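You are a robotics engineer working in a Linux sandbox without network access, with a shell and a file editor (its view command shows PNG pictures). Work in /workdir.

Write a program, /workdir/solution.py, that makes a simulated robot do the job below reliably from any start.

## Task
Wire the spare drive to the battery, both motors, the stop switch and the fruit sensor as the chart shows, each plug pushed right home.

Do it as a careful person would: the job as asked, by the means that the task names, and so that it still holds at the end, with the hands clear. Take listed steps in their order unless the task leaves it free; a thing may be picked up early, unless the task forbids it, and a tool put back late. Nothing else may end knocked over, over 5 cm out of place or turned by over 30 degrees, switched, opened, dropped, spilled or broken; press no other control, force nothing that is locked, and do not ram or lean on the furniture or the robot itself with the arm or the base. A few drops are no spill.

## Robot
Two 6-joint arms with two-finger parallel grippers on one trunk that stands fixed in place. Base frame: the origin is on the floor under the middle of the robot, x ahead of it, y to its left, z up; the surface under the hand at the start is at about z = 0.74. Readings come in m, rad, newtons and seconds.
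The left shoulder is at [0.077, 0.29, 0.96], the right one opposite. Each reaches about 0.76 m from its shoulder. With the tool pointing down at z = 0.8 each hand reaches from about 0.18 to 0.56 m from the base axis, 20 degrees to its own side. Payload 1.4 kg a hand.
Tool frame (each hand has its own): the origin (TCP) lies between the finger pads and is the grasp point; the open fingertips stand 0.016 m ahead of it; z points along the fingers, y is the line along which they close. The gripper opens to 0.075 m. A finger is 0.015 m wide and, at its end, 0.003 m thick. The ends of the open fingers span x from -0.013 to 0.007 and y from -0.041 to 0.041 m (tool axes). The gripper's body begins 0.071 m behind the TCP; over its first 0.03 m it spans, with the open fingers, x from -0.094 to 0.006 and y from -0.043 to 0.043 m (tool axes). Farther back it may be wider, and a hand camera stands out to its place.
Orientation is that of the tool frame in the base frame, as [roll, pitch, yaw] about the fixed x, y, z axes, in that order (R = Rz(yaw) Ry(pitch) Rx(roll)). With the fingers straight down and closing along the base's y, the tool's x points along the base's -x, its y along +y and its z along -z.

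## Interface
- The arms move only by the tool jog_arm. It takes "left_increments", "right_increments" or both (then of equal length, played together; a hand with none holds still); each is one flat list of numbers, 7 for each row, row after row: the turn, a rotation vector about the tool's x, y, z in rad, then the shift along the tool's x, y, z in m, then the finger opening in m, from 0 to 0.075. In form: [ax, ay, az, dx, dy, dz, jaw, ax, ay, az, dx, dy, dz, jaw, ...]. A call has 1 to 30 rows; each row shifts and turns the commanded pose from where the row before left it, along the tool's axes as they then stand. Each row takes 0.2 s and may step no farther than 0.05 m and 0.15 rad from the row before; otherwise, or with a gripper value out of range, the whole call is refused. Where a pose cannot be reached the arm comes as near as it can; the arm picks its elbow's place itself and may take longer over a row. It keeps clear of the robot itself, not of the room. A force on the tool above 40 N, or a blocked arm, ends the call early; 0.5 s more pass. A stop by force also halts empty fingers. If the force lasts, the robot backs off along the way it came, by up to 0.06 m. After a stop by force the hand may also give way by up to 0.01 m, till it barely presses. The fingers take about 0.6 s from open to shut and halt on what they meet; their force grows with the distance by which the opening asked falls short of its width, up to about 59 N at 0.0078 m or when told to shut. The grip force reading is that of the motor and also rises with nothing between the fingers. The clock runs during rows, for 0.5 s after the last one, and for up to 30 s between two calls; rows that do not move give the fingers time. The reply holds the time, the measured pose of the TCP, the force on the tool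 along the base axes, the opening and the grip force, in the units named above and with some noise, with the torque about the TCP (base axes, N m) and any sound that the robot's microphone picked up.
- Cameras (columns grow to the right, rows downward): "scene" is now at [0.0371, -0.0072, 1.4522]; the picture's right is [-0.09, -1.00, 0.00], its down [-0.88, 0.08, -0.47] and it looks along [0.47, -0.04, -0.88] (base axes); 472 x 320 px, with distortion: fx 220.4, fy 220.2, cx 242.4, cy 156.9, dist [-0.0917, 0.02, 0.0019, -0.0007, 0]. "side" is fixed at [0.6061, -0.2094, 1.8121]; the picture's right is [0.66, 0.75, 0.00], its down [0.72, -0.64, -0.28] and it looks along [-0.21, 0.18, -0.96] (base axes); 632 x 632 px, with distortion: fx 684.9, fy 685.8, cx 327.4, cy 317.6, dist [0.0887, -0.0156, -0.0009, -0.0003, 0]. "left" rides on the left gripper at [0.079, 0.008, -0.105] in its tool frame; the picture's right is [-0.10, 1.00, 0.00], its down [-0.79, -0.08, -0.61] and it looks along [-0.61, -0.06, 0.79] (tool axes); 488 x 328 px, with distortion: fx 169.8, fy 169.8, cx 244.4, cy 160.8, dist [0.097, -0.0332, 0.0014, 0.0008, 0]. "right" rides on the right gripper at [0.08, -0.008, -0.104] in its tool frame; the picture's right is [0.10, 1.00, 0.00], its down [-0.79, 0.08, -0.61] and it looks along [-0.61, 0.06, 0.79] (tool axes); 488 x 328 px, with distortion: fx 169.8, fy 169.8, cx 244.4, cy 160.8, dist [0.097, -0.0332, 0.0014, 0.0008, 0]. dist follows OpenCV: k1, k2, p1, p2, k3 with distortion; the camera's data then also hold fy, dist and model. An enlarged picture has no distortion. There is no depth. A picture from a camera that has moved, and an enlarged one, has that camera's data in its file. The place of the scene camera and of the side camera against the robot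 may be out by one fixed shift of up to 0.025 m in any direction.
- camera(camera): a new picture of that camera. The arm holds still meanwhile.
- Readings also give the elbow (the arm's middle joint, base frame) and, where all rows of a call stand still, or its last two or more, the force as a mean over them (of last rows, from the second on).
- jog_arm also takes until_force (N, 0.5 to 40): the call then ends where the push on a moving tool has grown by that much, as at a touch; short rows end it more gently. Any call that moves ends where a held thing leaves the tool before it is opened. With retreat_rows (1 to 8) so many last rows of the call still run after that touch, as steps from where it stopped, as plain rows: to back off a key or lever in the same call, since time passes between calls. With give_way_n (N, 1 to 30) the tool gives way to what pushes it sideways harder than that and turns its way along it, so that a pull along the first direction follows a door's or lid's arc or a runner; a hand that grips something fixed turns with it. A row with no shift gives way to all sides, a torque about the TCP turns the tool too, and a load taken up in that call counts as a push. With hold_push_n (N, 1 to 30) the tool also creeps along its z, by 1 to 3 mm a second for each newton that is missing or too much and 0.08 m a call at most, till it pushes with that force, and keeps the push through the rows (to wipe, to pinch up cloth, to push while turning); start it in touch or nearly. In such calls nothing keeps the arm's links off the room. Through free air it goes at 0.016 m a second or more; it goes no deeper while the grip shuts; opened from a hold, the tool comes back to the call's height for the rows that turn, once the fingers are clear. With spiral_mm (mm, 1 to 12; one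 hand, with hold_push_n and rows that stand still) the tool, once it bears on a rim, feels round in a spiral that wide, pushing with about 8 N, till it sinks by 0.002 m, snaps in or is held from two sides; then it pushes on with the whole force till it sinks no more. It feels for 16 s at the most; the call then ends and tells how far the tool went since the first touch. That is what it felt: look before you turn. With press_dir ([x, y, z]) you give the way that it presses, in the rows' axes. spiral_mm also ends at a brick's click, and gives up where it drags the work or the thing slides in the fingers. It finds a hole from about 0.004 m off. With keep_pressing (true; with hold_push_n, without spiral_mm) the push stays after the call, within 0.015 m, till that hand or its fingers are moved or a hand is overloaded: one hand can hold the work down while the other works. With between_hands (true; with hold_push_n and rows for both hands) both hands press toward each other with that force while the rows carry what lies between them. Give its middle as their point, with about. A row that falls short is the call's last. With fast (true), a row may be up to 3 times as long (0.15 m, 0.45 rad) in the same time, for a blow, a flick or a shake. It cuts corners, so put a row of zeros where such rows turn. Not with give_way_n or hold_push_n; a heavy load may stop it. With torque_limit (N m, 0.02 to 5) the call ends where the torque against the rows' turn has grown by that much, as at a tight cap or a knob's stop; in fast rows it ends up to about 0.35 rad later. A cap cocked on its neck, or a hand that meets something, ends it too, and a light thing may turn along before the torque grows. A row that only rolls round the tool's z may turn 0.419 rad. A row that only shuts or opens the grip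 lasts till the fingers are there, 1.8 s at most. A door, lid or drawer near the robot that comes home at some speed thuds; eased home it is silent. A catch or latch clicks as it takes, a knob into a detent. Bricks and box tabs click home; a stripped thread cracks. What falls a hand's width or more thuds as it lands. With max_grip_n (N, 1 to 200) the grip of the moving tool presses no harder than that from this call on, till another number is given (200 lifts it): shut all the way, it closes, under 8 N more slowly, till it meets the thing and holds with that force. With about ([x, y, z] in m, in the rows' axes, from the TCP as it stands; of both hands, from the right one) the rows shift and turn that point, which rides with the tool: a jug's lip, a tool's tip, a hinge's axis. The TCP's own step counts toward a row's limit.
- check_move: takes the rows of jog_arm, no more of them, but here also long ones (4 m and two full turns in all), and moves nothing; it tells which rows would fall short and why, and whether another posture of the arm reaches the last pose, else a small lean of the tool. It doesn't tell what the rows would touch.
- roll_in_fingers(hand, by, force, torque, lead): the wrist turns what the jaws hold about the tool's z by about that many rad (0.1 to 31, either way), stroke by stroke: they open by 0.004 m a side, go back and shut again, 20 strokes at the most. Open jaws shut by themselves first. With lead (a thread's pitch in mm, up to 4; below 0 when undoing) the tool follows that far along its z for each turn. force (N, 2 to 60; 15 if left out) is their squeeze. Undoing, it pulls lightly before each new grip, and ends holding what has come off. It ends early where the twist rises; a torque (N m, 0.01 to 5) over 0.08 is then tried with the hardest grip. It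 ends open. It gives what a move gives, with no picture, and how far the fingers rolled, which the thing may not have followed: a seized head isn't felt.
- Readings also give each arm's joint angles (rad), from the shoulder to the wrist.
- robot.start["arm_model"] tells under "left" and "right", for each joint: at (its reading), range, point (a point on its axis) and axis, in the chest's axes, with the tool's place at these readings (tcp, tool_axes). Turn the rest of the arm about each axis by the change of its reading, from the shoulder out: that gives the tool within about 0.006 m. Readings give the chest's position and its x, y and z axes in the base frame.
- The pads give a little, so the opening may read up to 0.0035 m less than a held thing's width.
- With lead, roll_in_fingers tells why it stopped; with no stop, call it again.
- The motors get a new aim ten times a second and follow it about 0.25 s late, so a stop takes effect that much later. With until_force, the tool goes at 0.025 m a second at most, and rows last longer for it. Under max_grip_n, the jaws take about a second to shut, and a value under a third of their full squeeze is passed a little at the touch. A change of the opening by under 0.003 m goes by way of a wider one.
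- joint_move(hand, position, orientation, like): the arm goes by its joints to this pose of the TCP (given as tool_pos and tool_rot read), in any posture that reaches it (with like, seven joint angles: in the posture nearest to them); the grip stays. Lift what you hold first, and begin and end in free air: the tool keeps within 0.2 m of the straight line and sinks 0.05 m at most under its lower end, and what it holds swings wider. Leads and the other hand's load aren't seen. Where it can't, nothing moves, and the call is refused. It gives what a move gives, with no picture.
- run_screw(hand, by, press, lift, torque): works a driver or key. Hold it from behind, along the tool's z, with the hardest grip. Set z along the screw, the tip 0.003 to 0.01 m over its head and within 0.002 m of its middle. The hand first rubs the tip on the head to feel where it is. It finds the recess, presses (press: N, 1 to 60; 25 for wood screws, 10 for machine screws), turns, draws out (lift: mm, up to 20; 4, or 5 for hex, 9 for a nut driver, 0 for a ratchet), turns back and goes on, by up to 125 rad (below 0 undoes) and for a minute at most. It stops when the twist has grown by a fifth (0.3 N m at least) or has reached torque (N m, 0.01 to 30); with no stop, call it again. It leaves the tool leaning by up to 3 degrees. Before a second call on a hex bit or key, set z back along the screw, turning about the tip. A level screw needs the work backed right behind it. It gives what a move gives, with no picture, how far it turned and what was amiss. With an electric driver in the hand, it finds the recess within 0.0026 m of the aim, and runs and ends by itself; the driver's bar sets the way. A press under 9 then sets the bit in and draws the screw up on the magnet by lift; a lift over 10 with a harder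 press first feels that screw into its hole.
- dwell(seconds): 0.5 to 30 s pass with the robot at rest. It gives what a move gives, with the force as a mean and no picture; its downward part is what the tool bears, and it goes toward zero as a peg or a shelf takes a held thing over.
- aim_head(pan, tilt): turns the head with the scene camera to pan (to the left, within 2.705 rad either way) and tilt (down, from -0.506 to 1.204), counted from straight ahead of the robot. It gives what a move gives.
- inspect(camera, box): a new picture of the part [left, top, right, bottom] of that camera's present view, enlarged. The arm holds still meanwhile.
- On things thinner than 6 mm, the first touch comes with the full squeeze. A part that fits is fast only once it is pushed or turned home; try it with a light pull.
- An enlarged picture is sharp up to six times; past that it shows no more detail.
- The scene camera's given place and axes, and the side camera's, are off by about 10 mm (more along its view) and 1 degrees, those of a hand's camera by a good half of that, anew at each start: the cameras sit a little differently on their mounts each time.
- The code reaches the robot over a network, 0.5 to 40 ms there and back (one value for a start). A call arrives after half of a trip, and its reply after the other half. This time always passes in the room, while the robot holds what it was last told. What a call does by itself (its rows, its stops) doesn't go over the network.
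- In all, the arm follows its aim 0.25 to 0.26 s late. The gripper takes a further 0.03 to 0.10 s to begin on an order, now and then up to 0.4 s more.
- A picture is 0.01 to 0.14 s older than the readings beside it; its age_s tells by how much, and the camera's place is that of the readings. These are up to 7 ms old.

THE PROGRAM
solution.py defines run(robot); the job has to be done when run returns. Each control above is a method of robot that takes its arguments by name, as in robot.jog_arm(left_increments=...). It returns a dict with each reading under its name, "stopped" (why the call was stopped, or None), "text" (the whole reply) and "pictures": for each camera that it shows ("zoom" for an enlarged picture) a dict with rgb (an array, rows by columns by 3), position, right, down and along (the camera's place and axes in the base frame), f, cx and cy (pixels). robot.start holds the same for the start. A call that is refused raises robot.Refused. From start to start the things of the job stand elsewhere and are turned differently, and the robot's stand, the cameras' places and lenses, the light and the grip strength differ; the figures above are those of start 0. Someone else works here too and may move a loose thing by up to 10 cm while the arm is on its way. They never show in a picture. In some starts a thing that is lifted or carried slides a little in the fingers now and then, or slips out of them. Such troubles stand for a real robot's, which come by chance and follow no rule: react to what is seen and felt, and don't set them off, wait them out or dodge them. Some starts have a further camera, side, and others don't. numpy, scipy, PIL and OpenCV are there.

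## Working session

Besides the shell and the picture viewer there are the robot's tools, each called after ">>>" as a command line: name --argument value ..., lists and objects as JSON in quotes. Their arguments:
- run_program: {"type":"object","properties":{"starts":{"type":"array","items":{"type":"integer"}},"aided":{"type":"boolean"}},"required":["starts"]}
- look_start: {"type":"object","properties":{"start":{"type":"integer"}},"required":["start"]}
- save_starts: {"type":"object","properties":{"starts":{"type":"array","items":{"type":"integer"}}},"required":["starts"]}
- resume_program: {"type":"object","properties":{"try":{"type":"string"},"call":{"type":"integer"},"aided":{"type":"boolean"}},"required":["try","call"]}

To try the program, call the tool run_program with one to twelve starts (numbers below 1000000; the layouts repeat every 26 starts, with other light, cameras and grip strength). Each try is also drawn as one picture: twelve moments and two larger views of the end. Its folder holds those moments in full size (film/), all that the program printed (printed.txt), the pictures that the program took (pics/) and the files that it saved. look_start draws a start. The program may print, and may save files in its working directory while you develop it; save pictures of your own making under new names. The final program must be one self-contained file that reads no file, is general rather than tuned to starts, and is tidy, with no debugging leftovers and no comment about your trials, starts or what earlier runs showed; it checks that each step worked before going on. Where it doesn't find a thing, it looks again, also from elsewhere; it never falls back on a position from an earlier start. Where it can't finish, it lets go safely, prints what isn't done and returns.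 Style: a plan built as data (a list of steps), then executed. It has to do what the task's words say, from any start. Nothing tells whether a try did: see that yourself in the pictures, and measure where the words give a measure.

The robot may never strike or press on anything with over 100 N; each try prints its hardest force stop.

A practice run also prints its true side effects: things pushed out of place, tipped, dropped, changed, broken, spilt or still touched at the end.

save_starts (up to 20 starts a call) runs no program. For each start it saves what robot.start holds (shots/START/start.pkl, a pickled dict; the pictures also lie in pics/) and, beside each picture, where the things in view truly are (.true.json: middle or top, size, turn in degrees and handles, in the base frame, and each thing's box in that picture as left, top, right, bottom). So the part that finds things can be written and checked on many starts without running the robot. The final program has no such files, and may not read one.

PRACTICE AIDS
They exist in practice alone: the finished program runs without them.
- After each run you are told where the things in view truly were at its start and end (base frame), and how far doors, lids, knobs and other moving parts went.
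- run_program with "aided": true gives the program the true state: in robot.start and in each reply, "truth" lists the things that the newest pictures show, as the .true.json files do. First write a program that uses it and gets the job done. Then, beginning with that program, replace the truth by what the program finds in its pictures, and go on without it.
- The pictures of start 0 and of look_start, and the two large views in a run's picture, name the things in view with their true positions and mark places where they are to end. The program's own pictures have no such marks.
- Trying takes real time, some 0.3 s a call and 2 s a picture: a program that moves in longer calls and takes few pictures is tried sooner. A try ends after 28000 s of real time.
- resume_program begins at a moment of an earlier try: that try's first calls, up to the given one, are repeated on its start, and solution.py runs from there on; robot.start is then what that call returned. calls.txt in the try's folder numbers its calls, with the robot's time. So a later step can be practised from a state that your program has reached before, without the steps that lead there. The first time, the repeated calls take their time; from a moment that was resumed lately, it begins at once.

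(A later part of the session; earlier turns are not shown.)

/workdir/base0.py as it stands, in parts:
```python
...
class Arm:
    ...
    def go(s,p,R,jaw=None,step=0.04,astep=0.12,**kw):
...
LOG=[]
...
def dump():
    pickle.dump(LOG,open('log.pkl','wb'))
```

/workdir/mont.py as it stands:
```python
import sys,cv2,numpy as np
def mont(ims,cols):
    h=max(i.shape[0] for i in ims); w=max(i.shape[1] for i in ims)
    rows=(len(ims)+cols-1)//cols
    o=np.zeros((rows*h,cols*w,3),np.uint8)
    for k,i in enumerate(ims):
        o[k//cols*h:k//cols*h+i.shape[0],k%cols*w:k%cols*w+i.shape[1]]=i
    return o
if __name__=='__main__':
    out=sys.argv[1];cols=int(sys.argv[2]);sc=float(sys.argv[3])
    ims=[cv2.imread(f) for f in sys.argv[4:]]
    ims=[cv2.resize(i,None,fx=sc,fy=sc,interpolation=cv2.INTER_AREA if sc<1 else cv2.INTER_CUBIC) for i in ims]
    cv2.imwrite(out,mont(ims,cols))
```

```bash
cd /workdir; ls runs/003_start0 runs/003_start0/*/; cat runs/003_start0/calls.txt | cut -c1-200; head -c 6000 runs/003_start0/printed.txt; python3 mont.py v/a.png 3 1 runs/003_start0/pics/*.png
```

```text
runs/003_start0:
calls.txt
film
film.png
log.pkl
pics
printed.txt
solution.py

runs/003_start0/film/:
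00_0s.png
01_0s.png
02_4s.png
03_4s.png
04_4s.png
05_4s.png
06_11s.png
07_11s.png
08_11s.png
09_11s.png
10_16s.png
11_16s.png

runs/003_start0/pics/:
000_left.json
000_left.png
000_right.json
000_right.png
000_scene.json
000_scene.png
000_side.json
000_side.png
003_scene.json
003_scene.png
004_zoom.json
004_zoom.png
005_zoom.json
005_zoom.png
006_zoom.json
006_zoom.png
008_left.json
008_left.png
009_zoom.json
009_zoom.png
011_left.json
011_left.png
012_zoom.json
012_zoom.png
014_left.json
014_left.png
015_zoom.json
015_zoom.png
019_right.json
019_right.png
020_zoom.json
020_zoom.png
022_right.json
022_right.png
023_zoom.json
023_zoom.png
025_right.json
025_right.png
026_zoom.json
026_zoom.png
1 2.2 s jog_arm
2 4.3 s jog_arm
3 4.3 s camera
4 4.3 s inspect
5 4.3 s inspect
6 4.3 s inspect
7 6.1 s jog_arm
8 6.1 s camera
9 6.1 s inspect
10 7.4 s jog_arm
11 7.4 s camera
12 7.4 s inspect
13 8.6 s jog_arm
14 8.6 s camera
15 8.6 s inspect
16 11.1 s jog_arm
17 12.8 s jog_arm
18 12.8 s camera
19 12.9 s inspect
20 14.2 s jog_arm
21 14.2 s camera
22 14.2 s inspect
23 15.7 s jog_arm
24 15.7 s camera
25 15.7 s inspect
[{'name': 'red lead', 'centre': [0.282, 0.125, 0.743], 'corners': [[0.292, 0.335, 0.748], [0.272, -0.085, 0.748], [0.272, -0.085, 0.748], [0.292, 0.335, 0.748]], 'top_z': 0.748}, {'name': 'red plug', 'centre': [0.293, 0.357, 0.748], 'size': [0.016, 0.016, 0.05], 'yaw': 135.0, 'tilt': 90, 'foot_top_z': [0.74, 0.756]}, {'name': 'red plug', 'centre': [0.271, -0.108, 0.748], 'size': [0.016, 0.016, 0.05], 'yaw': 51.0, 'tilt': 90, 'foot_top_z': [0.74, 0.756]}, {'name': 'blue lead', 'centre': [0.432, -0.202, 0.743], 'corners': [[0.449, 0.008, 0.748], [0.416, -0.411, 0.748], [0.416, -0.411, 0.748], [0.449, 0.008, 0.748]], 'top_z': 0.748}, {'name': 'blue plug', 'centre': [0.451, 0.03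, 0.748], 'size': [0.016, 0.016, 0.05], 'yaw': 39.0, 'tilt': 90, 'foot_top_z': [0.74, 0.756]}, {'name': 'blue plug', 'centre': [0.414, -0.434, 0.748], 'size': [0.016, 0.016, 0.05], 'yaw': 119.0, 'tilt': 90, 'foot_top_z': [0.74, 0.756]}, {'name': 'yellow lead', 'centre': [0.285, -0.085, 0.743], 'corners': [[0.303, 0.124, 0.748], [0.268, -0.294, 0.748], [0.268, -0.294, 0.748], [0.303, 0.124, 0.748]], 'top_z': 0.748}, {'name': 'yellow plug', 'centre': [0.304, 0.147, 0.748], 'size': [0.016, 0.016, 0.05], 'yaw': 105.0, 'tilt': 90, 'foot_top_z': [0.74, 0.756]}, {'name': 'yellow plug', 'centre': [0.266, -0.317, 0.748], 'size': [0.016, 0.016, 0.05], 'yaw': 143.0, 'tilt': 90, 'foot_top_z': [0.74, 0.756]}, {'name': 'white lead', 'centre': [0.363, -0.215, 0.743], 'corners': [[0.365, -0.005, 0.748], [0.361, -0.425, 0.748], [0.361, -0.425, 0.748], [0.365, -0.005, 0.748]], 'top_z': 0.748}, {'name': 'white plug', 'centre': [0.366, 0.018, 0.748], 'size': [0.016, 0.016, 0.05], 'yaw': 82.0, 'tilt': 90, 'foot_top_z': [0.74, 0.756]}, {'name': 'white plug', 'centre': [0.36, -0.448, 0.748], 'size': [0.016, 0.016, 0.05], 'yaw': 51.0, 'tilt': 90, 'foot_top_z': [0.74, 0.756]}, {'name': 'green lead', 'centre': [0.422, 0.232, 0.743], 'corners': [[0.437, 0.442, 0.748], [0.406, 0.023, 0.748], [0.406, 0.023, 0.748], [0.437, 0.442, 0.748]], 'top_z': 0.748}, {'name': 'green plug', 'centre': [0.439, 0.465, 0.748], 'size': [0.016, 0.016, 0.05], 'yaw': 60.0, 'tilt': 90, 'foot_top_z': [0.74, 0.756]}, {'name': 'green plug', 'centre': [0.404, 0.0, 0.748], 'size': [0.016, 0.016, 0.05], 'yaw': 64.0, 'tilt': 90, 'foot_top_z': [0.74, 0.756]}]
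left go [0.25 0.42 1.  ] err [-2.3 -3.6 -0.9] rot [ 0.2664 -0.1668  2.2116] F [-1.9, -0.8, -1.6] None t 2.2
time_s: 2.2
left_tool_pos: [0.2477, 0.4164, 0.9991]
left_tool_rot: [3.137, 0.003, -3.103]
left_ft_force: [-1.9, -0.8, -1.6]
left_moment: [-0.04, -0.06, 0.06]
left_grip_width: 0.075
left_grip_force: 0.2
left_joint angles: [-0.469, -0.049, 0.0, 1.798, 1.388, 1.574, -0.429]
left_elbow: [0.0659, 0.3029, 1.2243]
right_tool_pos: [0.3003, -0.1407, 1.0226]
right_tool_rot: [3.128, -0.002, -3.133]
right_ft_force: [-0.2, -0.5, 0.4]
right_moment: [-0.02, 0.0, 0.01]
right_grip_width: 0.075
right_grip_force: 0.0
right_joint angles: [0.504, 0.216, 0.0, 1.415, 1.504, 1.557, 0.496]
right_elbow: [0.1271, -0.2631, 1.218]
left joints allow a turn about the tool's z of: [1.571, -2.793]
chest position: [0.0001, -0.0001, 0.9599]
chest axes: [[1.0, 0.0, 0.0], [0.0, 1.0, 0.0], [0.0, 0.0, 1.0]]
head pan, tilt: [-0.087, 1.079]
dict_keys(['stopped', 'text', 'time_s', 'left_tool_pos', 'left_tool_rot', 'left_ft_force', 'left_moment', 'left_grip_width', 'left_grip_force', 'left_joint angles', 'left_elbow', 'right_tool_pos', 'right_tool_rot', 'right_ft_force', 'right_moment', 'right_grip_width', 'right_grip_force', 'right_joint angles', 'right_elbow', "left joints allow a turn about the tool's z of", 'chest position', 'chest axes', 'head pan, tilt', 'truth', 'pictures']) dict_keys([])
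right go [ 0.25 -0.42  1.  ] err [-0.7  6.3  3.5] rot [ 0.0912 -0.0016 -1.982 ] F [-1.5, 0.0, -0.2] None t 4.3
taken
3.20 times; it has an f, cx and cy of its own
{'position': array([ 0.0371, -0.0073,  1.4522]), 'right': array([-0.0864, -0.9963,  0.    ]), 'down': array([-0.8781,  0.0761, -0.4723]), 'along': array([ 0.4705, -0.0408, -0.8814]), 'f': 704.5, 'cx': 478.5, 'cy': 259.3, 'age_s': 0.11, 'rgb': (319, 472, 3)}
left go [0.4  0.33 0.86] err [6.1 1.8 0.3] rot [-0.2115 -2.176  -0.6643] F [-2.9, 0.5, -0.4] None t 6.1
{'position': array([0.3573, 0.3392, 0.9812]), 'right': array([ 0.1062,  0.9939, -0.0292]), 'down': array([ 0.9192, -0.0869,  0.3839]), 'along': array([ 0.379 , -0.0676, -0.9229]), 'f': 405.5, 'cx': 245.1, 'cy': 234.4, 'age_s': 0.119, 'rgb': (327, 488, 3)}
left go [0.4  0.2  0.86] err [3.4 4.9 3.1] rot [-0.1089 -1.5457 -1.5551] F [-4.1, 0.7, -0.6] None t 7.4
{'position': array([0.356 , 0.2122, 0.9846]), 'right': array([ 0.1207,  0.9923, -0.0284]), 'down': array([ 0.921 , -0.1013,  0.3763]), 'along': array([ 0.3705, -0.0716, -0.9261]), 'f': 405.5, 'cx': 245.1, 'cy': 234.4, 'age_s': 0.096, 'rgb': (327, 488, 3)}
left go [0.4  0.08 0.86] err [4.2 3.5 2.4] rot [-1.0101 -2.5627 -1.5336] F [-5.2, 1.6, 0.2] None t 8.6
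{'position': array([0.3541, 0.0927, 0.9833]), 'right': array([ 0.12  ,  0.9919, -0.0419]), 'down': array([ 0.9161, -0.0943,  0.3896]), 'along': array([ 0.3825, -0.0851, -0.92  ]), 'f': 405.5, 'cx': 245.1, 'cy': 234.4, 'age_s': 0.118, 'rgb': (327, 488, 3)}
left go [0.25 0.42 1.  ] err [ 2.  -5.1 -8.5] rot [-0.339   0.9101  2.3283] F [-0.3, 0.7, -1.7] None t 11.1
right go [ 0.4  -0.35  0.86] err [ 2.6 -1.  -0.5] rot [ 0.6001 -2.1726  0.725 ] F [-2.3, 0.2, -0.6] None t 12.8
right go [ 0.4  -0.22  0.86] err [ 0.7 -4.6  3.4] rot [-0.1805 -1.3775  1.4675] F [-4.5, 0.0, -1.2] None t 14.2
right go [ 0.4  -0.08  0.86] err [19.1 -2.1 -3.9] rot [ 2.2233 -5.7561  1.0332] F [-5.3, -3.3, -1.1] None t 15.7
```

View /workdir/v/a.png

```text
read_image /workdir/v/a.png failed: ret.returncode=1, ret.stderr=b'convert: the picture is 1896x4424 pixels; each side may be at most 4096\n'
```

View /workdir/runs/003_start0/film.png

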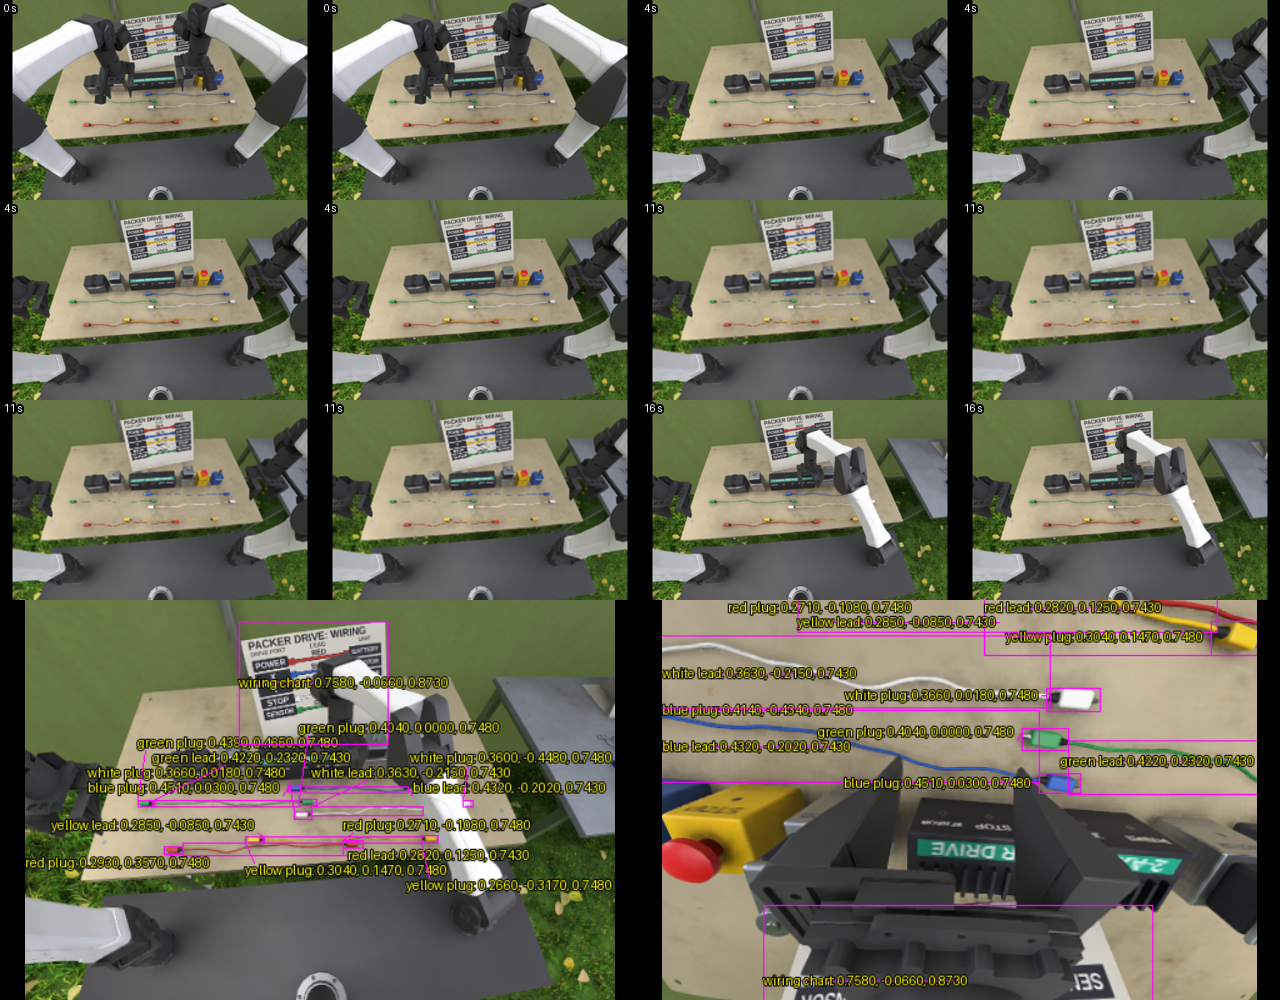

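```bash
cd /workdir; P=runs/003_start0/pics; python3 mont.py v/a.png 3 1 $P/003_scene.png $P/00[456]_zoom.png $P/008_left.png $P/009_zoom.png $P/011_left.png $P/012_zoom.png $P/014_left.png $P/019_right.png $P/022_right.png $P/025_right.png
```

```text
(no output)
```

View /workdir/v/a.png

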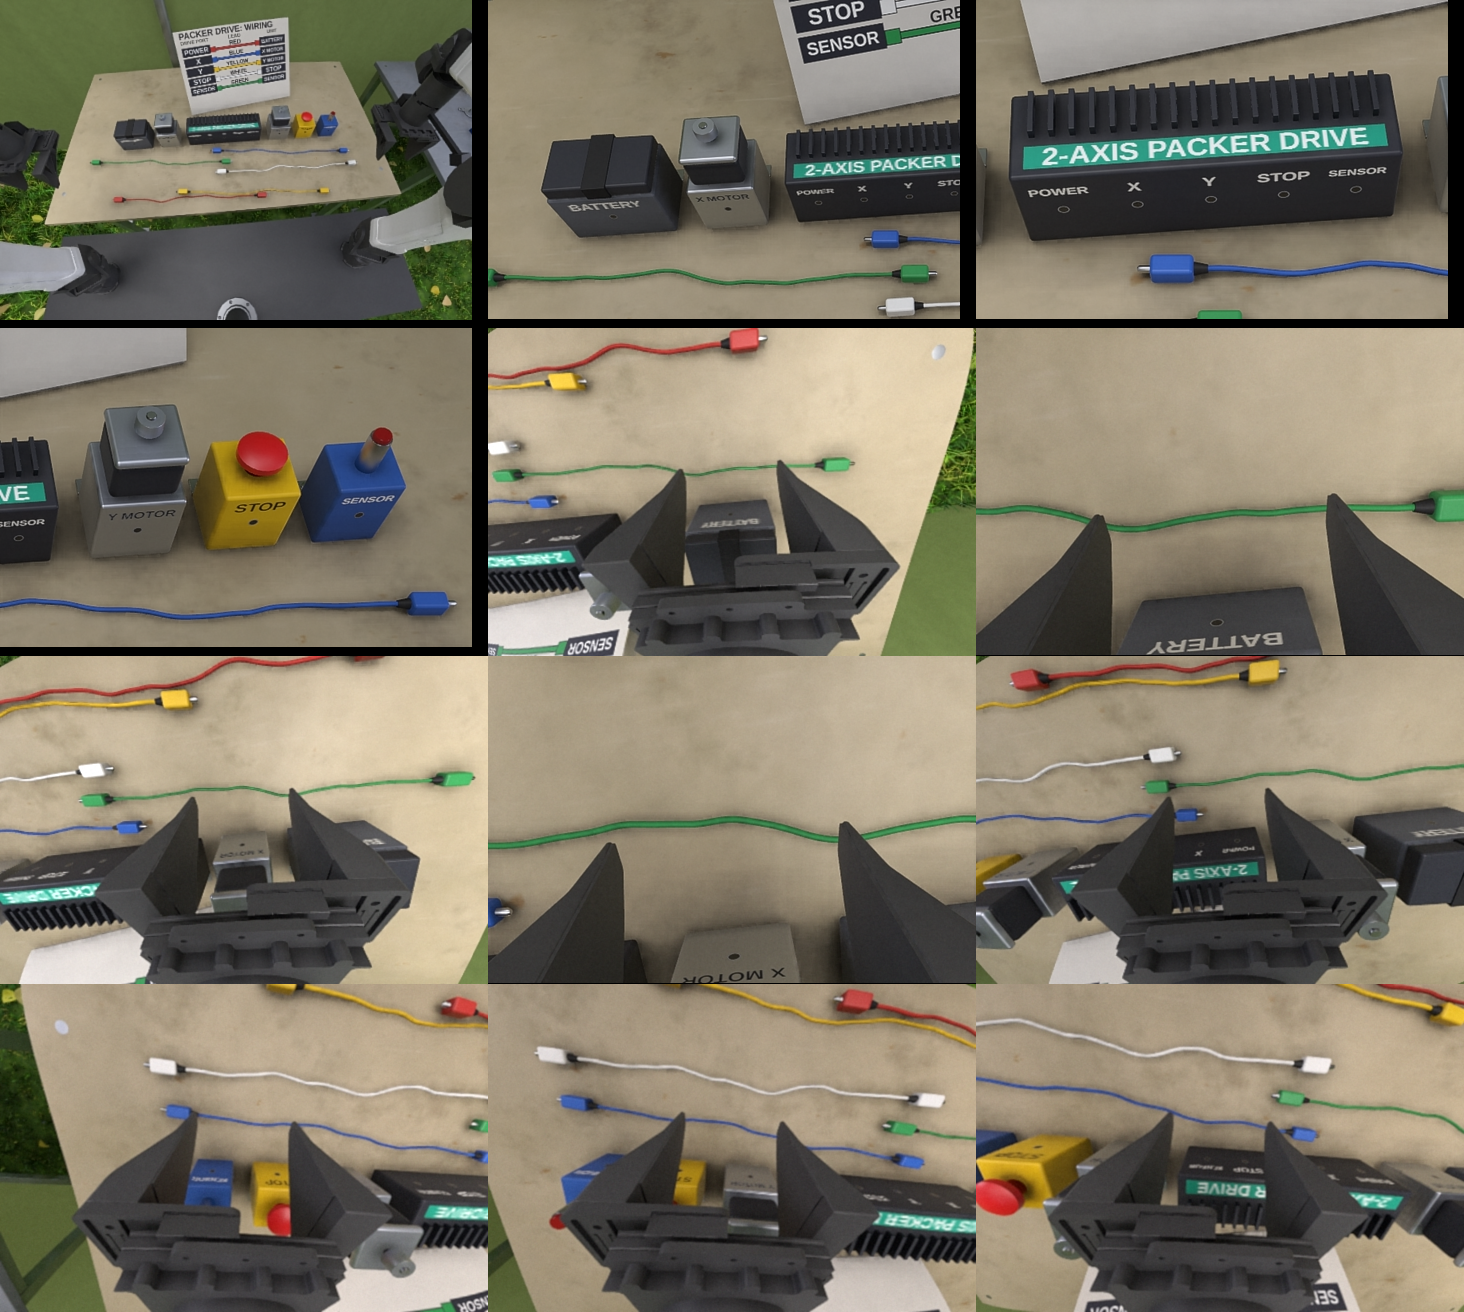

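```bash
cd /workdir; cat > kin.py <<'E'
import numpy as np,pickle
from scipy.spatial.transform import Rotation as Rot
np.set_printoptions(precision=4, suppress=True, linewidth=160)
def rv(v): return Rot.from_rotvec(v).as_matrix()
def Rz(a): return rv([0,0,a])
def Ry(a): return rv([0,a,0])
DOWN=np.diag([-1.,1,-1])
IDX=[0,1,3,4,5,6]
class Kin:
    def __init__(s,start,side):
        m=start['arm_model'][side]
        s.at=np.array(m['at'])[IDX]; s.rng=np.array(m['range'])[IDX]
        s.pt=np.array(m['point'])[IDX]+np.array(start['chest position']); s.ax=np.array(m['axis'])[IDX]
        s.ax/=np.linalg.norm(s.ax,axis=1)[:,None]
        s.p0=np.array(m['tcp'])+np.array(start['chest position']); s.R0=Rot.from_matrix(np.array(m['tool_axes']).T).as_matrix()
    def fk(s,q,jac=False):
        R=np.eye(3);t=np.zeros(3);A=[];P=[]
        for i in range(6):
            A.append(R@s.ax[i]);P.append(R@s.pt[i]+t)
            Ri=rv(s.ax[i]*(q[i]-s.at[i])); t=t+R@(s.pt[i]-Ri@s.pt[i]); R=R@Ri
        p=R@s.p0+t
        if jac:
            A=np.array(A);P=np.array(P)
            return p,R@s.R0,np.vstack([np.cross(A,p-P).T,A.T]),P
        return p,R@s.R0
    def ik(s,p,R,q=None):
        q=s.at.copy() if q is None else q.copy()
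        for it in range(60):
            pp,RR,J,_=s.fk(q,True)
            e=np.r_[p-pp,0.3*Rot.from_matrix(R@RR.T).as_rotvec()];J[3:]*=0.3
            if np.linalg.norm(e)<1e-5:break
            dq=np.linalg.solve(J.T@J+1e-4*np.eye(6),J.T@e)
            dq*=min(1,0.5/np.abs(dq).max())
            q=np.clip(q+dq,s.rng[:,0],s.rng[:,1])
        return q,np.linalg.norm(e),np.minimum(q-s.rng[:,0],s.rng[:,1]-q).min()
if __name__=='__main__':
    st=pickle.load(open('shots/0/start.pkl','rb'))
    K=Kin(st,'left')
    for n,r in pickle.load(open('runs/003_start0/log.pkl','rb'))[3:10:2]:
        p,R=K.fk(np.array(r['left_joint angles'])[IDX]); print(p-r['left_tool_pos'],Rot.from_matrix(R).as_euler('xyz'),r['left_tool_rot'])
    ys=np.arange(0.55,-0.31,-0.05)
    for tilt in (0,20,35):
      for yaw in (0,90,-90):
        print('tilt',tilt,'yaw',yaw);print('     ',' '.join('%5.2f'%y for y in ys))
        for x in (0.25,0.3,0.4,0.5,0.55,0.6):
            o=[]
            for y in ys:
                q,e,m=K.ik(np.array([x,y,0.76]),Rz(np.radians(yaw))@Ry(-np.radians(tilt))@DOWN)
                o.append('%5.2f'%m if e<1e-3 else '    .')
            print('%5.2f'%x,' '.join(o))
E
python3 kin.py
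```

```text
Traceback (most recent call last):
  File "/workdir/kin.py", line 40, in <module>
    p,R=K.fk(np.array(r['left_joint angles'])[IDX]); print(p-r['left_tool_pos'],Rot.from_matrix(R).as_euler('xyz'),r['left_tool_rot'])
                      ~^^^^^^^^^^^^^^^^^^^^^
KeyError: 'left_joint angles'
```

```bash
cd /workdir; python3 - <<'E'
import re
s=open('kin.py').read()
s=s.replace("""    for n,r in pickle.load(open('runs/003_start0/log.pkl','rb'))[3:10:2]:
        p,R=K.fk(np.array(r['left_joint angles'])[IDX]); print(p-r['left_tool_pos'],Rot.from_matrix(R).as_euler('xyz'),r['left_tool_rot'])
""","""    print(K.fk(np.array([-0.469, -0.049, 0.0, 1.798, 1.388, 1.574, -0.429])[IDX]))
    print([r.keys() for n,r in pickle.load(open('runs/003_start0/log.pkl','rb'))[:2]])
""")
open('kin.py','w').write(s)
E
python3 kin.py
```

```text
(array([0.2477, 0.4162, 0.9987]), array([[-0.9992, -0.0399,  0.0026],
       [-0.0398,  0.9992,  0.005 ],
       [-0.0028,  0.0049, -1.    ]]))
[dict_keys(['stopped', 'text', 'taken', 'truth', 'pictures']), dict_keys(['stopped', 'text', '3.20 times; it has an f, cx and cy of its own', 'truth', 'pictures'])]
tilt 0 yaw 0
       0.55  0.50  0.45  0.40  0.35  0.30  0.25  0.20  0.15  0.10  0.05 -0.00 -0.05 -0.10 -0.15 -0.20 -0.25 -0.30
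 0.25  1.00  0.87  0.73  0.63  0.56  0.54  0.56  0.63  0.73  0.87  1.00  0.91  0.80  0.66  0.46     .     .     .
 0.30  0.91  0.99  0.93  0.84  0.78  0.76  0.78  0.84  0.93  0.99  0.91  0.82  0.70  0.55  0.23     .     .     .
 0.40  0.68  0.76  0.82  0.87  0.89  0.90  0.89  0.87  0.82  0.76  0.68  0.56  0.37     .     .     .     .     .
 0.50     .  0.34  0.46  0.53  0.56  0.58  0.56  0.53  0.46  0.34     .     .     .     .     .     .     .     .
 0.55     .     .     .     .     .  0.18     .     .     .     .     .     .     .     .     .     .     .     .
 0.60     .     .     .     .     .     .     .     .     .     .     .     .     .     .     .     .     .     .
tilt 0 yaw 90
       0.55  0.50  0.45  0.40  0.35  0.30  0.25  0.20  0.15  0.10  0.05 -0.00 -0.05 -0.10 -0.15 -0.20 -0.25 -0.30
 0.25  0.98  0.88  0.70  0.56  0.45  0.38  0.36  0.20     .     .     .     .     .     .     .     .     .     .
 0.30  0.91  1.00  0.87  0.74  0.64  0.58  0.46  0.26  0.07     .     .     .     .     .     .     .     .     .
 0.40  0.71  0.81  0.88  0.89  0.76  0.62  0.47  0.33  0.19  0.06     .     .     .     .     .     .     .     .
 0.50  0.28  0.48  0.59  0.66  0.70  0.59  0.48  0.36  0.25  0.15  0.05     .     .     .     .     .     .     .
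 0.55     .     .  0.30  0.44  0.50  0.54  0.48  0.38  0.28  0.18  0.09     .     .     .     .     .     .     .
 0.60     .     .     .     .     .     .     .     .     .     .     .     .     .     .     .     .     .     .
tilt 0 yaw -90
       0.55  0.50  0.45  0.40  0.35  0.30  0.25  0.20  0.15  0.10  0.05 -0.00 -0.05 -0.10 -0.15 -0.20 -0.25 -0.30
 0.25     .     .     .  0.20  0.36  0.38  0.45  0.56  0.70  0.87  0.98  0.88  0.75  0.58  0.28     .     .     .
 0.30     .     .  0.07  0.26  0.46  0.58  0.64  0.74  0.87  1.00  0.91  0.80  0.67  0.47     .     .     .     .
 0.40     .  0.06  0.19  0.33  0.47  0.62  0.76  0.89  0.88  0.81  0.71  0.58  0.37     .     .     .     .     .
 0.50  0.05  0.15  0.25  0.36  0.48  0.59  0.70  0.66  0.59  0.48  0.28     .     .     .     .     .     .     .
 0.55  0.09  0.18  0.28  0.37  0.48  0.54  0.51  0.44  0.31     .     .     .     .     .     .     .     .     .
 0.60     .     .     .     .     .     .     .     .     .     .     .     .     .     .     .     .     .     .
tilt 20 yaw 0
       0.55  0.50  0.45  0.40  0.35  0.30  0.25  0.20  0.15  0.10  0.05 -0.00 -0.05 -0.10 -0.15 -0.20 -0.25 -0.30
 0.25  0.79  0.60  0.45  0.32  0.23  0.20  0.23  0.32  0.45  0.60  0.79  0.99  0.98  0.92  0.74  0.47     .     .
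 0.30  0.92  0.75  0.61  0.50  0.42  0.40  0.42  0.49  0.61  0.75  0.92  1.12  1.04  0.89  0.69     .     .     .
 0.40  1.16  1.12  0.99  0.90  0.85  0.83  0.85  0.90  0.99  1.12  1.16  1.05  0.91  0.72     .     .     .     .
 0.50  0.93  1.03  1.11  1.16  1.20  1.21  1.20  1.16  1.11  1.03  0.93  0.79  0.47     .     .     .     .     .
 0.55  0.72  0.86  0.95  1.01  1.05  1.06  1.05  1.01  0.95  0.86  0.72     .     .     .     .     .     .     .
 0.60     .     .  0.67  0.79  0.84  0.85  0.84  0.79  0.67     .     .     .     .     .     .     .     .     .
tilt 20 yaw 90
       0.55  0.50  0.45  0.40  0.35  0.30  0.25  0.20  0.15  0.10  0.05 -0.00 -0.05 -0.10 -0.15 -0.20 -0.25 -0.30
 0.25  0.75  0.60  0.48  0.39  0.36  0.38  0.14     .     .     .     .     .     .     .     .     .     .     .
 0.30  0.91  0.77  0.67  0.60  0.57  0.42  0.21  0.02     .     .     .     .     .     .     .     .     .     .
 0.40  1.06  1.01  0.89  0.75  0.60  0.44  0.29  0.14  0.01     .     .     .     .     .     .     .     .     .
 0.50  0.73  0.77  0.79  0.69  0.57  0.45  0.33  0.22  0.11  0.01     .     .     .     .     .     .     .     .
 0.55  0.38  0.53  0.58  0.58  0.56  0.46  0.35  0.24  0.14     .     .     .     .     .     .     .     .     .
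 0.60     .     .     .     .     .     .     .     .     .     .     .     .     .     .     .     .     .     .
tilt 20 yaw -90
       0.55  0.50  0.45  0.40  0.35  0.30  0.25  0.20  0.15  0.10  0.05 -0.00 -0.05 -0.10 -0.15 -0.20 -0.25 -0.30
 0.25     .     .     .     .  0.14  0.38  0.36  0.39  0.48  0.60  0.75  0.93  1.13  1.15  1.02  0.84     .     .
 0.30     .     .     .  0.01  0.21  0.42  0.57  0.59  0.66  0.77  0.91  1.08  1.16  1.06  0.92  0.70     .     .
 0.40     .     .  0.01  0.14  0.29  0.44  0.60  0.75  0.89  1.01  1.06  1.00  0.92  0.79  0.44     .     .     .
 0.50     .  0.01  0.11  0.22  0.33  0.45  0.57  0.69  0.79  0.78  0.73  0.63     .     .     .     .     .     .
 0.55     .     .  0.14  0.24  0.35  0.45  0.56  0.59  0.58  0.53  0.38     .     .     .     .     .     .     .
 0.60     .     .     .     .     .     .     .     .     .     .     .     .     .     .     .     .     .     .
tilt 35 yaw 0
       0.55  0.50  0.45  0.40  0.35  0.30  0.25  0.20  0.15  0.10  0.05 -0.00 -0.05 -0.10 -0.15 -0.20 -0.25 -0.30
 0.25  0.64  0.45  0.26  0.11     .     .     .  0.11  0.26  0.45  0.64  0.86  0.92  0.87  0.83  0.67     .     .
 0.30  0.74  0.55  0.39  0.26  0.17  0.14  0.17  0.26  0.39  0.55  0.74  0.94  1.00  0.99  0.92  0.66     .     .
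 0.40  1.02  0.86  0.73  0.63  0.57  0.55  0.57  0.63  0.73  0.86  1.02  1.10  1.07  1.05  0.85     .     .     .
 0.50  1.22  1.27  1.16  1.07  1.02  1.00  1.02  1.07  1.16  1.27  1.22  1.12  0.99  0.70     .     .     .     .
 0.55  1.08  1.16  1.23  1.27  1.28  1.26  1.28  1.27  1.23  1.16  1.08  0.97  0.71     .     .     .     .     .
 0.60  0.89  1.00  1.07  1.11  1.14  1.15  1.14  1.11  1.07  1.00  0.89  0.53     .     .     .     .     .     .
tilt 35 yaw 90
       0.55  0.50  0.45  0.40  0.35  0.30  0.25  0.20  0.15  0.10  0.05 -0.00 -0.05 -0.10 -0.15 -0.20 -0.25 -0.30
 0.25  0.54  0.43  0.35  0.33  0.37  0.13     .     .     .     .     .     .     .     .     .     .     .     .
 0.30  0.72  0.62  0.56  0.54  0.44  0.20     .     .     .     .     .     .     .     .     .     .     .     .
 0.40  1.01  0.96  0.80  0.63  0.46  0.28  0.11     .     .     .     .     .     .     .     .     .     .     .
 0.50  0.96  0.86  0.74  0.60  0.46  0.33  0.19  0.07     .     .     .     .     .     .     .     .     .     .
 0.55  0.72  0.73  0.69  0.59  0.47  0.34  0.22  0.06     .     .     .     .     .     .     .     .     .     .
 0.60     .     .     .     .     .     .     .     .     .     .     .     .     .     .     .     .     .     .
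tilt 35 yaw -90
       0.55  0.50  0.45  0.40  0.35  0.30  0.25  0.20  0.15  0.10  0.05 -0.00 -0.05 -0.10 -0.15 -0.20 -0.25 -0.30
 0.25     .     .     .     .     .  0.12  0.37  0.33  0.35  0.43  0.54  0.69  0.87  1.07  1.28  1.15  0.97  0.44
 0.30     .     .     .     .     .  0.20  0.44  0.54  0.56  0.62  0.72  0.86  1.02  1.20  1.21  1.07  0.87     .
 0.40     .     .     .     .  0.11  0.28  0.45  0.63  0.80  0.96  1.01  1.05  1.08  1.12  0.99  0.69     .     .
 0.50     .     .     .  0.07  0.19  0.33  0.46  0.60  0.74  0.86  0.96  0.95  0.89  0.57     .     .     .     .
 0.55     .     .     .  0.06  0.22  0.34  0.47  0.59  0.69  0.73  0.72  0.63     .     .     .     .     .     .
 0.60     .     .     .     .     .     .     .     .     .     .     .     .     .     .     .     .     .     .
```

```bash
cd /workdir; cat > exp2.py <<'E'
def T(yaw,tilt): return Rz(np.radians(yaw))@Ry(-np.radians(tilt))@DOWN
def shot(robot,A,cam,box=None,name=''):
    r=robot.camera(camera=cam) if box is None else robot.inspect(camera=cam,box=box)
    LOG.append(dict(name=name,cam=cam,box=box,pic=list(r['pictures'].values())[0],state={k:v for k,v in A.last.items() if k not in('pictures','text','arm_model')}))
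    return r
def run(robot):
    L=Arm(robot,'left');R=Arm(robot,'right')
    L.go([0.25,0.45,1.0],DOWN)
    R.go([0.25,-0.45,1.0],DOWN)
    shot(robot,R,'scene')
    for x in (100,160,220,280):
        shot(robot,R,'scene',[x,100,x+79,153])
    for x in (70,150,230,290):
        shot(robot,R,'scene',[x,140,x+96,205])
    for y in (0.3,0.18,0.05):
        L.go([0.42,y,0.80],T(0,35))
        shot(robot,L,'left')
        shot(robot,L,'left',[144,100,344,235])
    # blue plug close up
    L.go([0.40,0.10,0.90],T(0,20))
    L.go([0.33,0.33,0.88],T(90,20))
    L.go([0.293,0.33,0.80],T(90,0))
    shot(robot,L,'left')
    shot(robot,L,'left',[200,110,290,170])
    shot(robot,L,'side',[380,30,560,210])
    L.go([0.27,0.357,0.79],T(0,20))
    shot(robot,L,'left')
    shot(robot,L,'left',[200,130,290,190])
    L.go([0.25,0.45,1.0],DOWN)
    for y in (-0.38,-0.28,-0.18,-0.05):
        R.go([0.42,y,0.80],T(0,35))
        shot(robot,R,'right')
        shot(robot,R,'right',[144,100,344,235])
    shot(robot,R,'side')
    dump()
E
cat base0.py exp2.py > solution.py
```

```text
(no output)
```

>>> run_program --starts '[0]'

```text
start 0: the program ran to its end; ended at 26 s after 43 calls; force stops 0; side effects: none; picture: runs/004_start0/film.png
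truly, at the start (base frame, m): red lead middle [0.282, 0.125, 0.743]; red plug middle [0.293, 0.357, 0.748], turned 135.0 degrees; red plug middle [0.271, -0.108, 0.748], turned 51.0 degrees; blue lead middle [0.432, -0.202, 0.743]; blue plug middle [0.451, 0.03, 0.748], turned 39.0 degrees; blue plug middle [0.414, -0.434, 0.748], turned 119.0 degrees; yellow lead middle [0.285, -0.085, 0.743]; yellow plug middle [0.304, 0.147, 0.748], turned 105.0 degrees; yellow plug middle [0.266, -0.317, 0.748], turned 143.0 degrees; white lead middle [0.363, -0.215, 0.743]; white plug middle [0.366, 0.018, 0.748], turned 82.0 degrees; white plug middle [0.36, -0.448, 0.748], turned 51.0 degrees; green lead middle [0.422, 0.232, 0.743]; green plug middle [0.439, 0.465, 0.748], turned 60.0 degrees; green plug middle [0.404, 0.0, 0.748], turned 64.0 degrees
truly, at the end (base frame, m): red lead middle [0.282, 0.125, 0.743]; red plug middle [0.293, 0.357, 0.748], turned 135.0 degrees; red plug middle [0.271, -0.108, 0.748], turned 51.0 degrees; blue lead middle [0.432, -0.202, 0.743]; blue plug middle [0.451, 0.03, 0.748], turned 39.0 degrees; blue plug middle [0.414, -0.434, 0.748], turned 119.0 degrees; yellow lead middle [0.285, -0.085, 0.743]; yellow plug middle [0.304, 0.147, 0.748], turned 105.0 degrees; yellow plug middle [0.266, -0.317, 0.748], turned 143.0 degrees; white lead middle [0.363, -0.215, 0.743]; white plug middle [0.366, 0.018, 0.748], turned 82.0 degrees; white plug middle [0.36, -0.448, 0.748], turned 51.0 degrees; green lead middle [0.422, 0.232, 0.743]; green plug middle [0.439, 0.465, 0.748], turned 60.0 degrees; green plug middle [0.404, 0.0, 0.748], turned 64.0 degrees; wiring chart middle [0.758, -0.066, 0.873], turned -80.0 degrees
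left go [0.25 0.45 1.  ] err [-1.8 -4.6 -1.6] rot [0.2631 0.0046 1.982 ] F [-1.6, -1.0, -1.7] None t 2.4
right go [ 0.25 -0.45  1.  ] err [-3.6  8.7  0.1] rot [ 0.4504  0.7936 -2.2142] F [-2.2, 0.6, -1.7] None t 4.5
left go [0.42 0.3  0.8 ] err [-4.3 -0.5  2.6] rot [-0.2062  1.7126 -0.9264] F [0.1, 0.2, 1.4] None t 6.8
left go [0.42 0.18 0.8 ] err [ 4.7 -1.5  4.3] rot [-1.0745 -1.365  -2.6798] F [-1.5, 0.6, 1.4] None t 8.0
left go [0.42 0.05 0.8 ] err [ 4.3 -2.3  6.3] rot [-1.7111 -1.2018 -1.8275] F [-2.2, 0.9, 1.9] None t 9.3
left go [0.4 0.1 0.9] err [15.3 -5.1 -6.5] rot [-0.5309 -3.382   0.8979] F [0.0, 0.4, -0.7] None t 10.5
left go [0.33 0.33 0.88] err [ 5.5 -2.9 -1.3] rot [-0.5753  0.0949 -1.757 ] F [3.3, -0.1, -0.1] None t 13.8
left go [0.293 0.33  0.8  ] err [-7.3  3.1  3.7] rot [1.9785 2.3483 1.3465] F [-0.5, -0.3, 0.4] None t 14.9
left go [0.27  0.357 0.79 ] err [-2.6 -0.6 -1.8] rot [-0.5246  2.1102  3.0251] F [1.5, -0.2, 0.0] None t 18.3
left go [0.25 0.45 1.  ] err [12.7  3.6 -1.3] rot [ 1.1797 -3.8791  1.733 ] F [-2.5, -1.4, -0.7] None t 20.1
right go [ 0.42 -0.38  0.8 ] err [-14.1   0.2  -0.6] rot [-0.3402  3.7717  0.5149] F [0.7, -0.6, 0.6] None t 22.0
right go [ 0.42 -0.28  0.8 ] err [-1.6  1.4 -3.6] rot [0.4835 1.0317 2.211 ] F [1.7, 1.2, -0.7] None t 23.1
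right go [ 0.42 -0.18  0.8 ] err [2.4 1.4 4.7] rot [ 1.0656 -1.0844  2.047 ] F [-2.0, -0.3, 0.8] None t 24.3
right go [ 0.42 -0.05  0.8 ] err [2.8 5.  5. ] rot [ 1.897  -0.9754  1.728 ] F [-2.7, -1.3, 0.4] None t 25.6
```

```bash
cd /workdir; R=$(ls -d runs/*|tail -1); ls $R/pics/*.png; python3 mont.py v/a.png 3 1 $(ls $R/pics/*.png | sed -n '6,13p'); python3 mont.py v/b.png 3 1 $(ls $R/pics/*.png | sed -n '14,32p' | grep -v side| head -18 | while read f; do python3 -c "import cv2,sys; i=cv2.imread('$f'); print('$f') if i.shape[0]<400 else 0"; done)
```

```text
runs/004_start0/pics/000_left.png
runs/004_start0/pics/000_right.png
runs/004_start0/pics/000_scene.png
runs/004_start0/pics/000_side.png
runs/004_start0/pics/003_scene.png
runs/004_start0/pics/004_zoom.png
runs/004_start0/pics/005_zoom.png
runs/004_start0/pics/006_zoom.png
runs/004_start0/pics/007_zoom.png
runs/004_start0/pics/008_zoom.png
runs/004_start0/pics/009_zoom.png
runs/004_start0/pics/010_zoom.png
runs/004_start0/pics/011_zoom.png
runs/004_start0/pics/013_left.png
runs/004_start0/pics/014_zoom.png
runs/004_start0/pics/016_left.png
runs/004_start0/pics/017_zoom.png
runs/004_start0/pics/019_left.png
runs/004_start0/pics/020_zoom.png
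runs/004_start0/pics/025_left.png
runs/004_start0/pics/026_zoom.png
runs/004_start0/pics/027_zoom.png
runs/004_start0/pics/030_left.png
runs/004_start0/pics/031_zoom.png
runs/004_start0/pics/034_right.png
runs/004_start0/pics/035_zoom.png
runs/004_start0/pics/037_right.png
runs/004_start0/pics/038_zoom.png
runs/004_start0/pics/041_right.png
runs/004_start0/pics/042_zoom.png
runs/004_start0/pics/044_right.png
runs/004_start0/pics/045_zoom.png
runs/004_start0/pics/046_side.png
```

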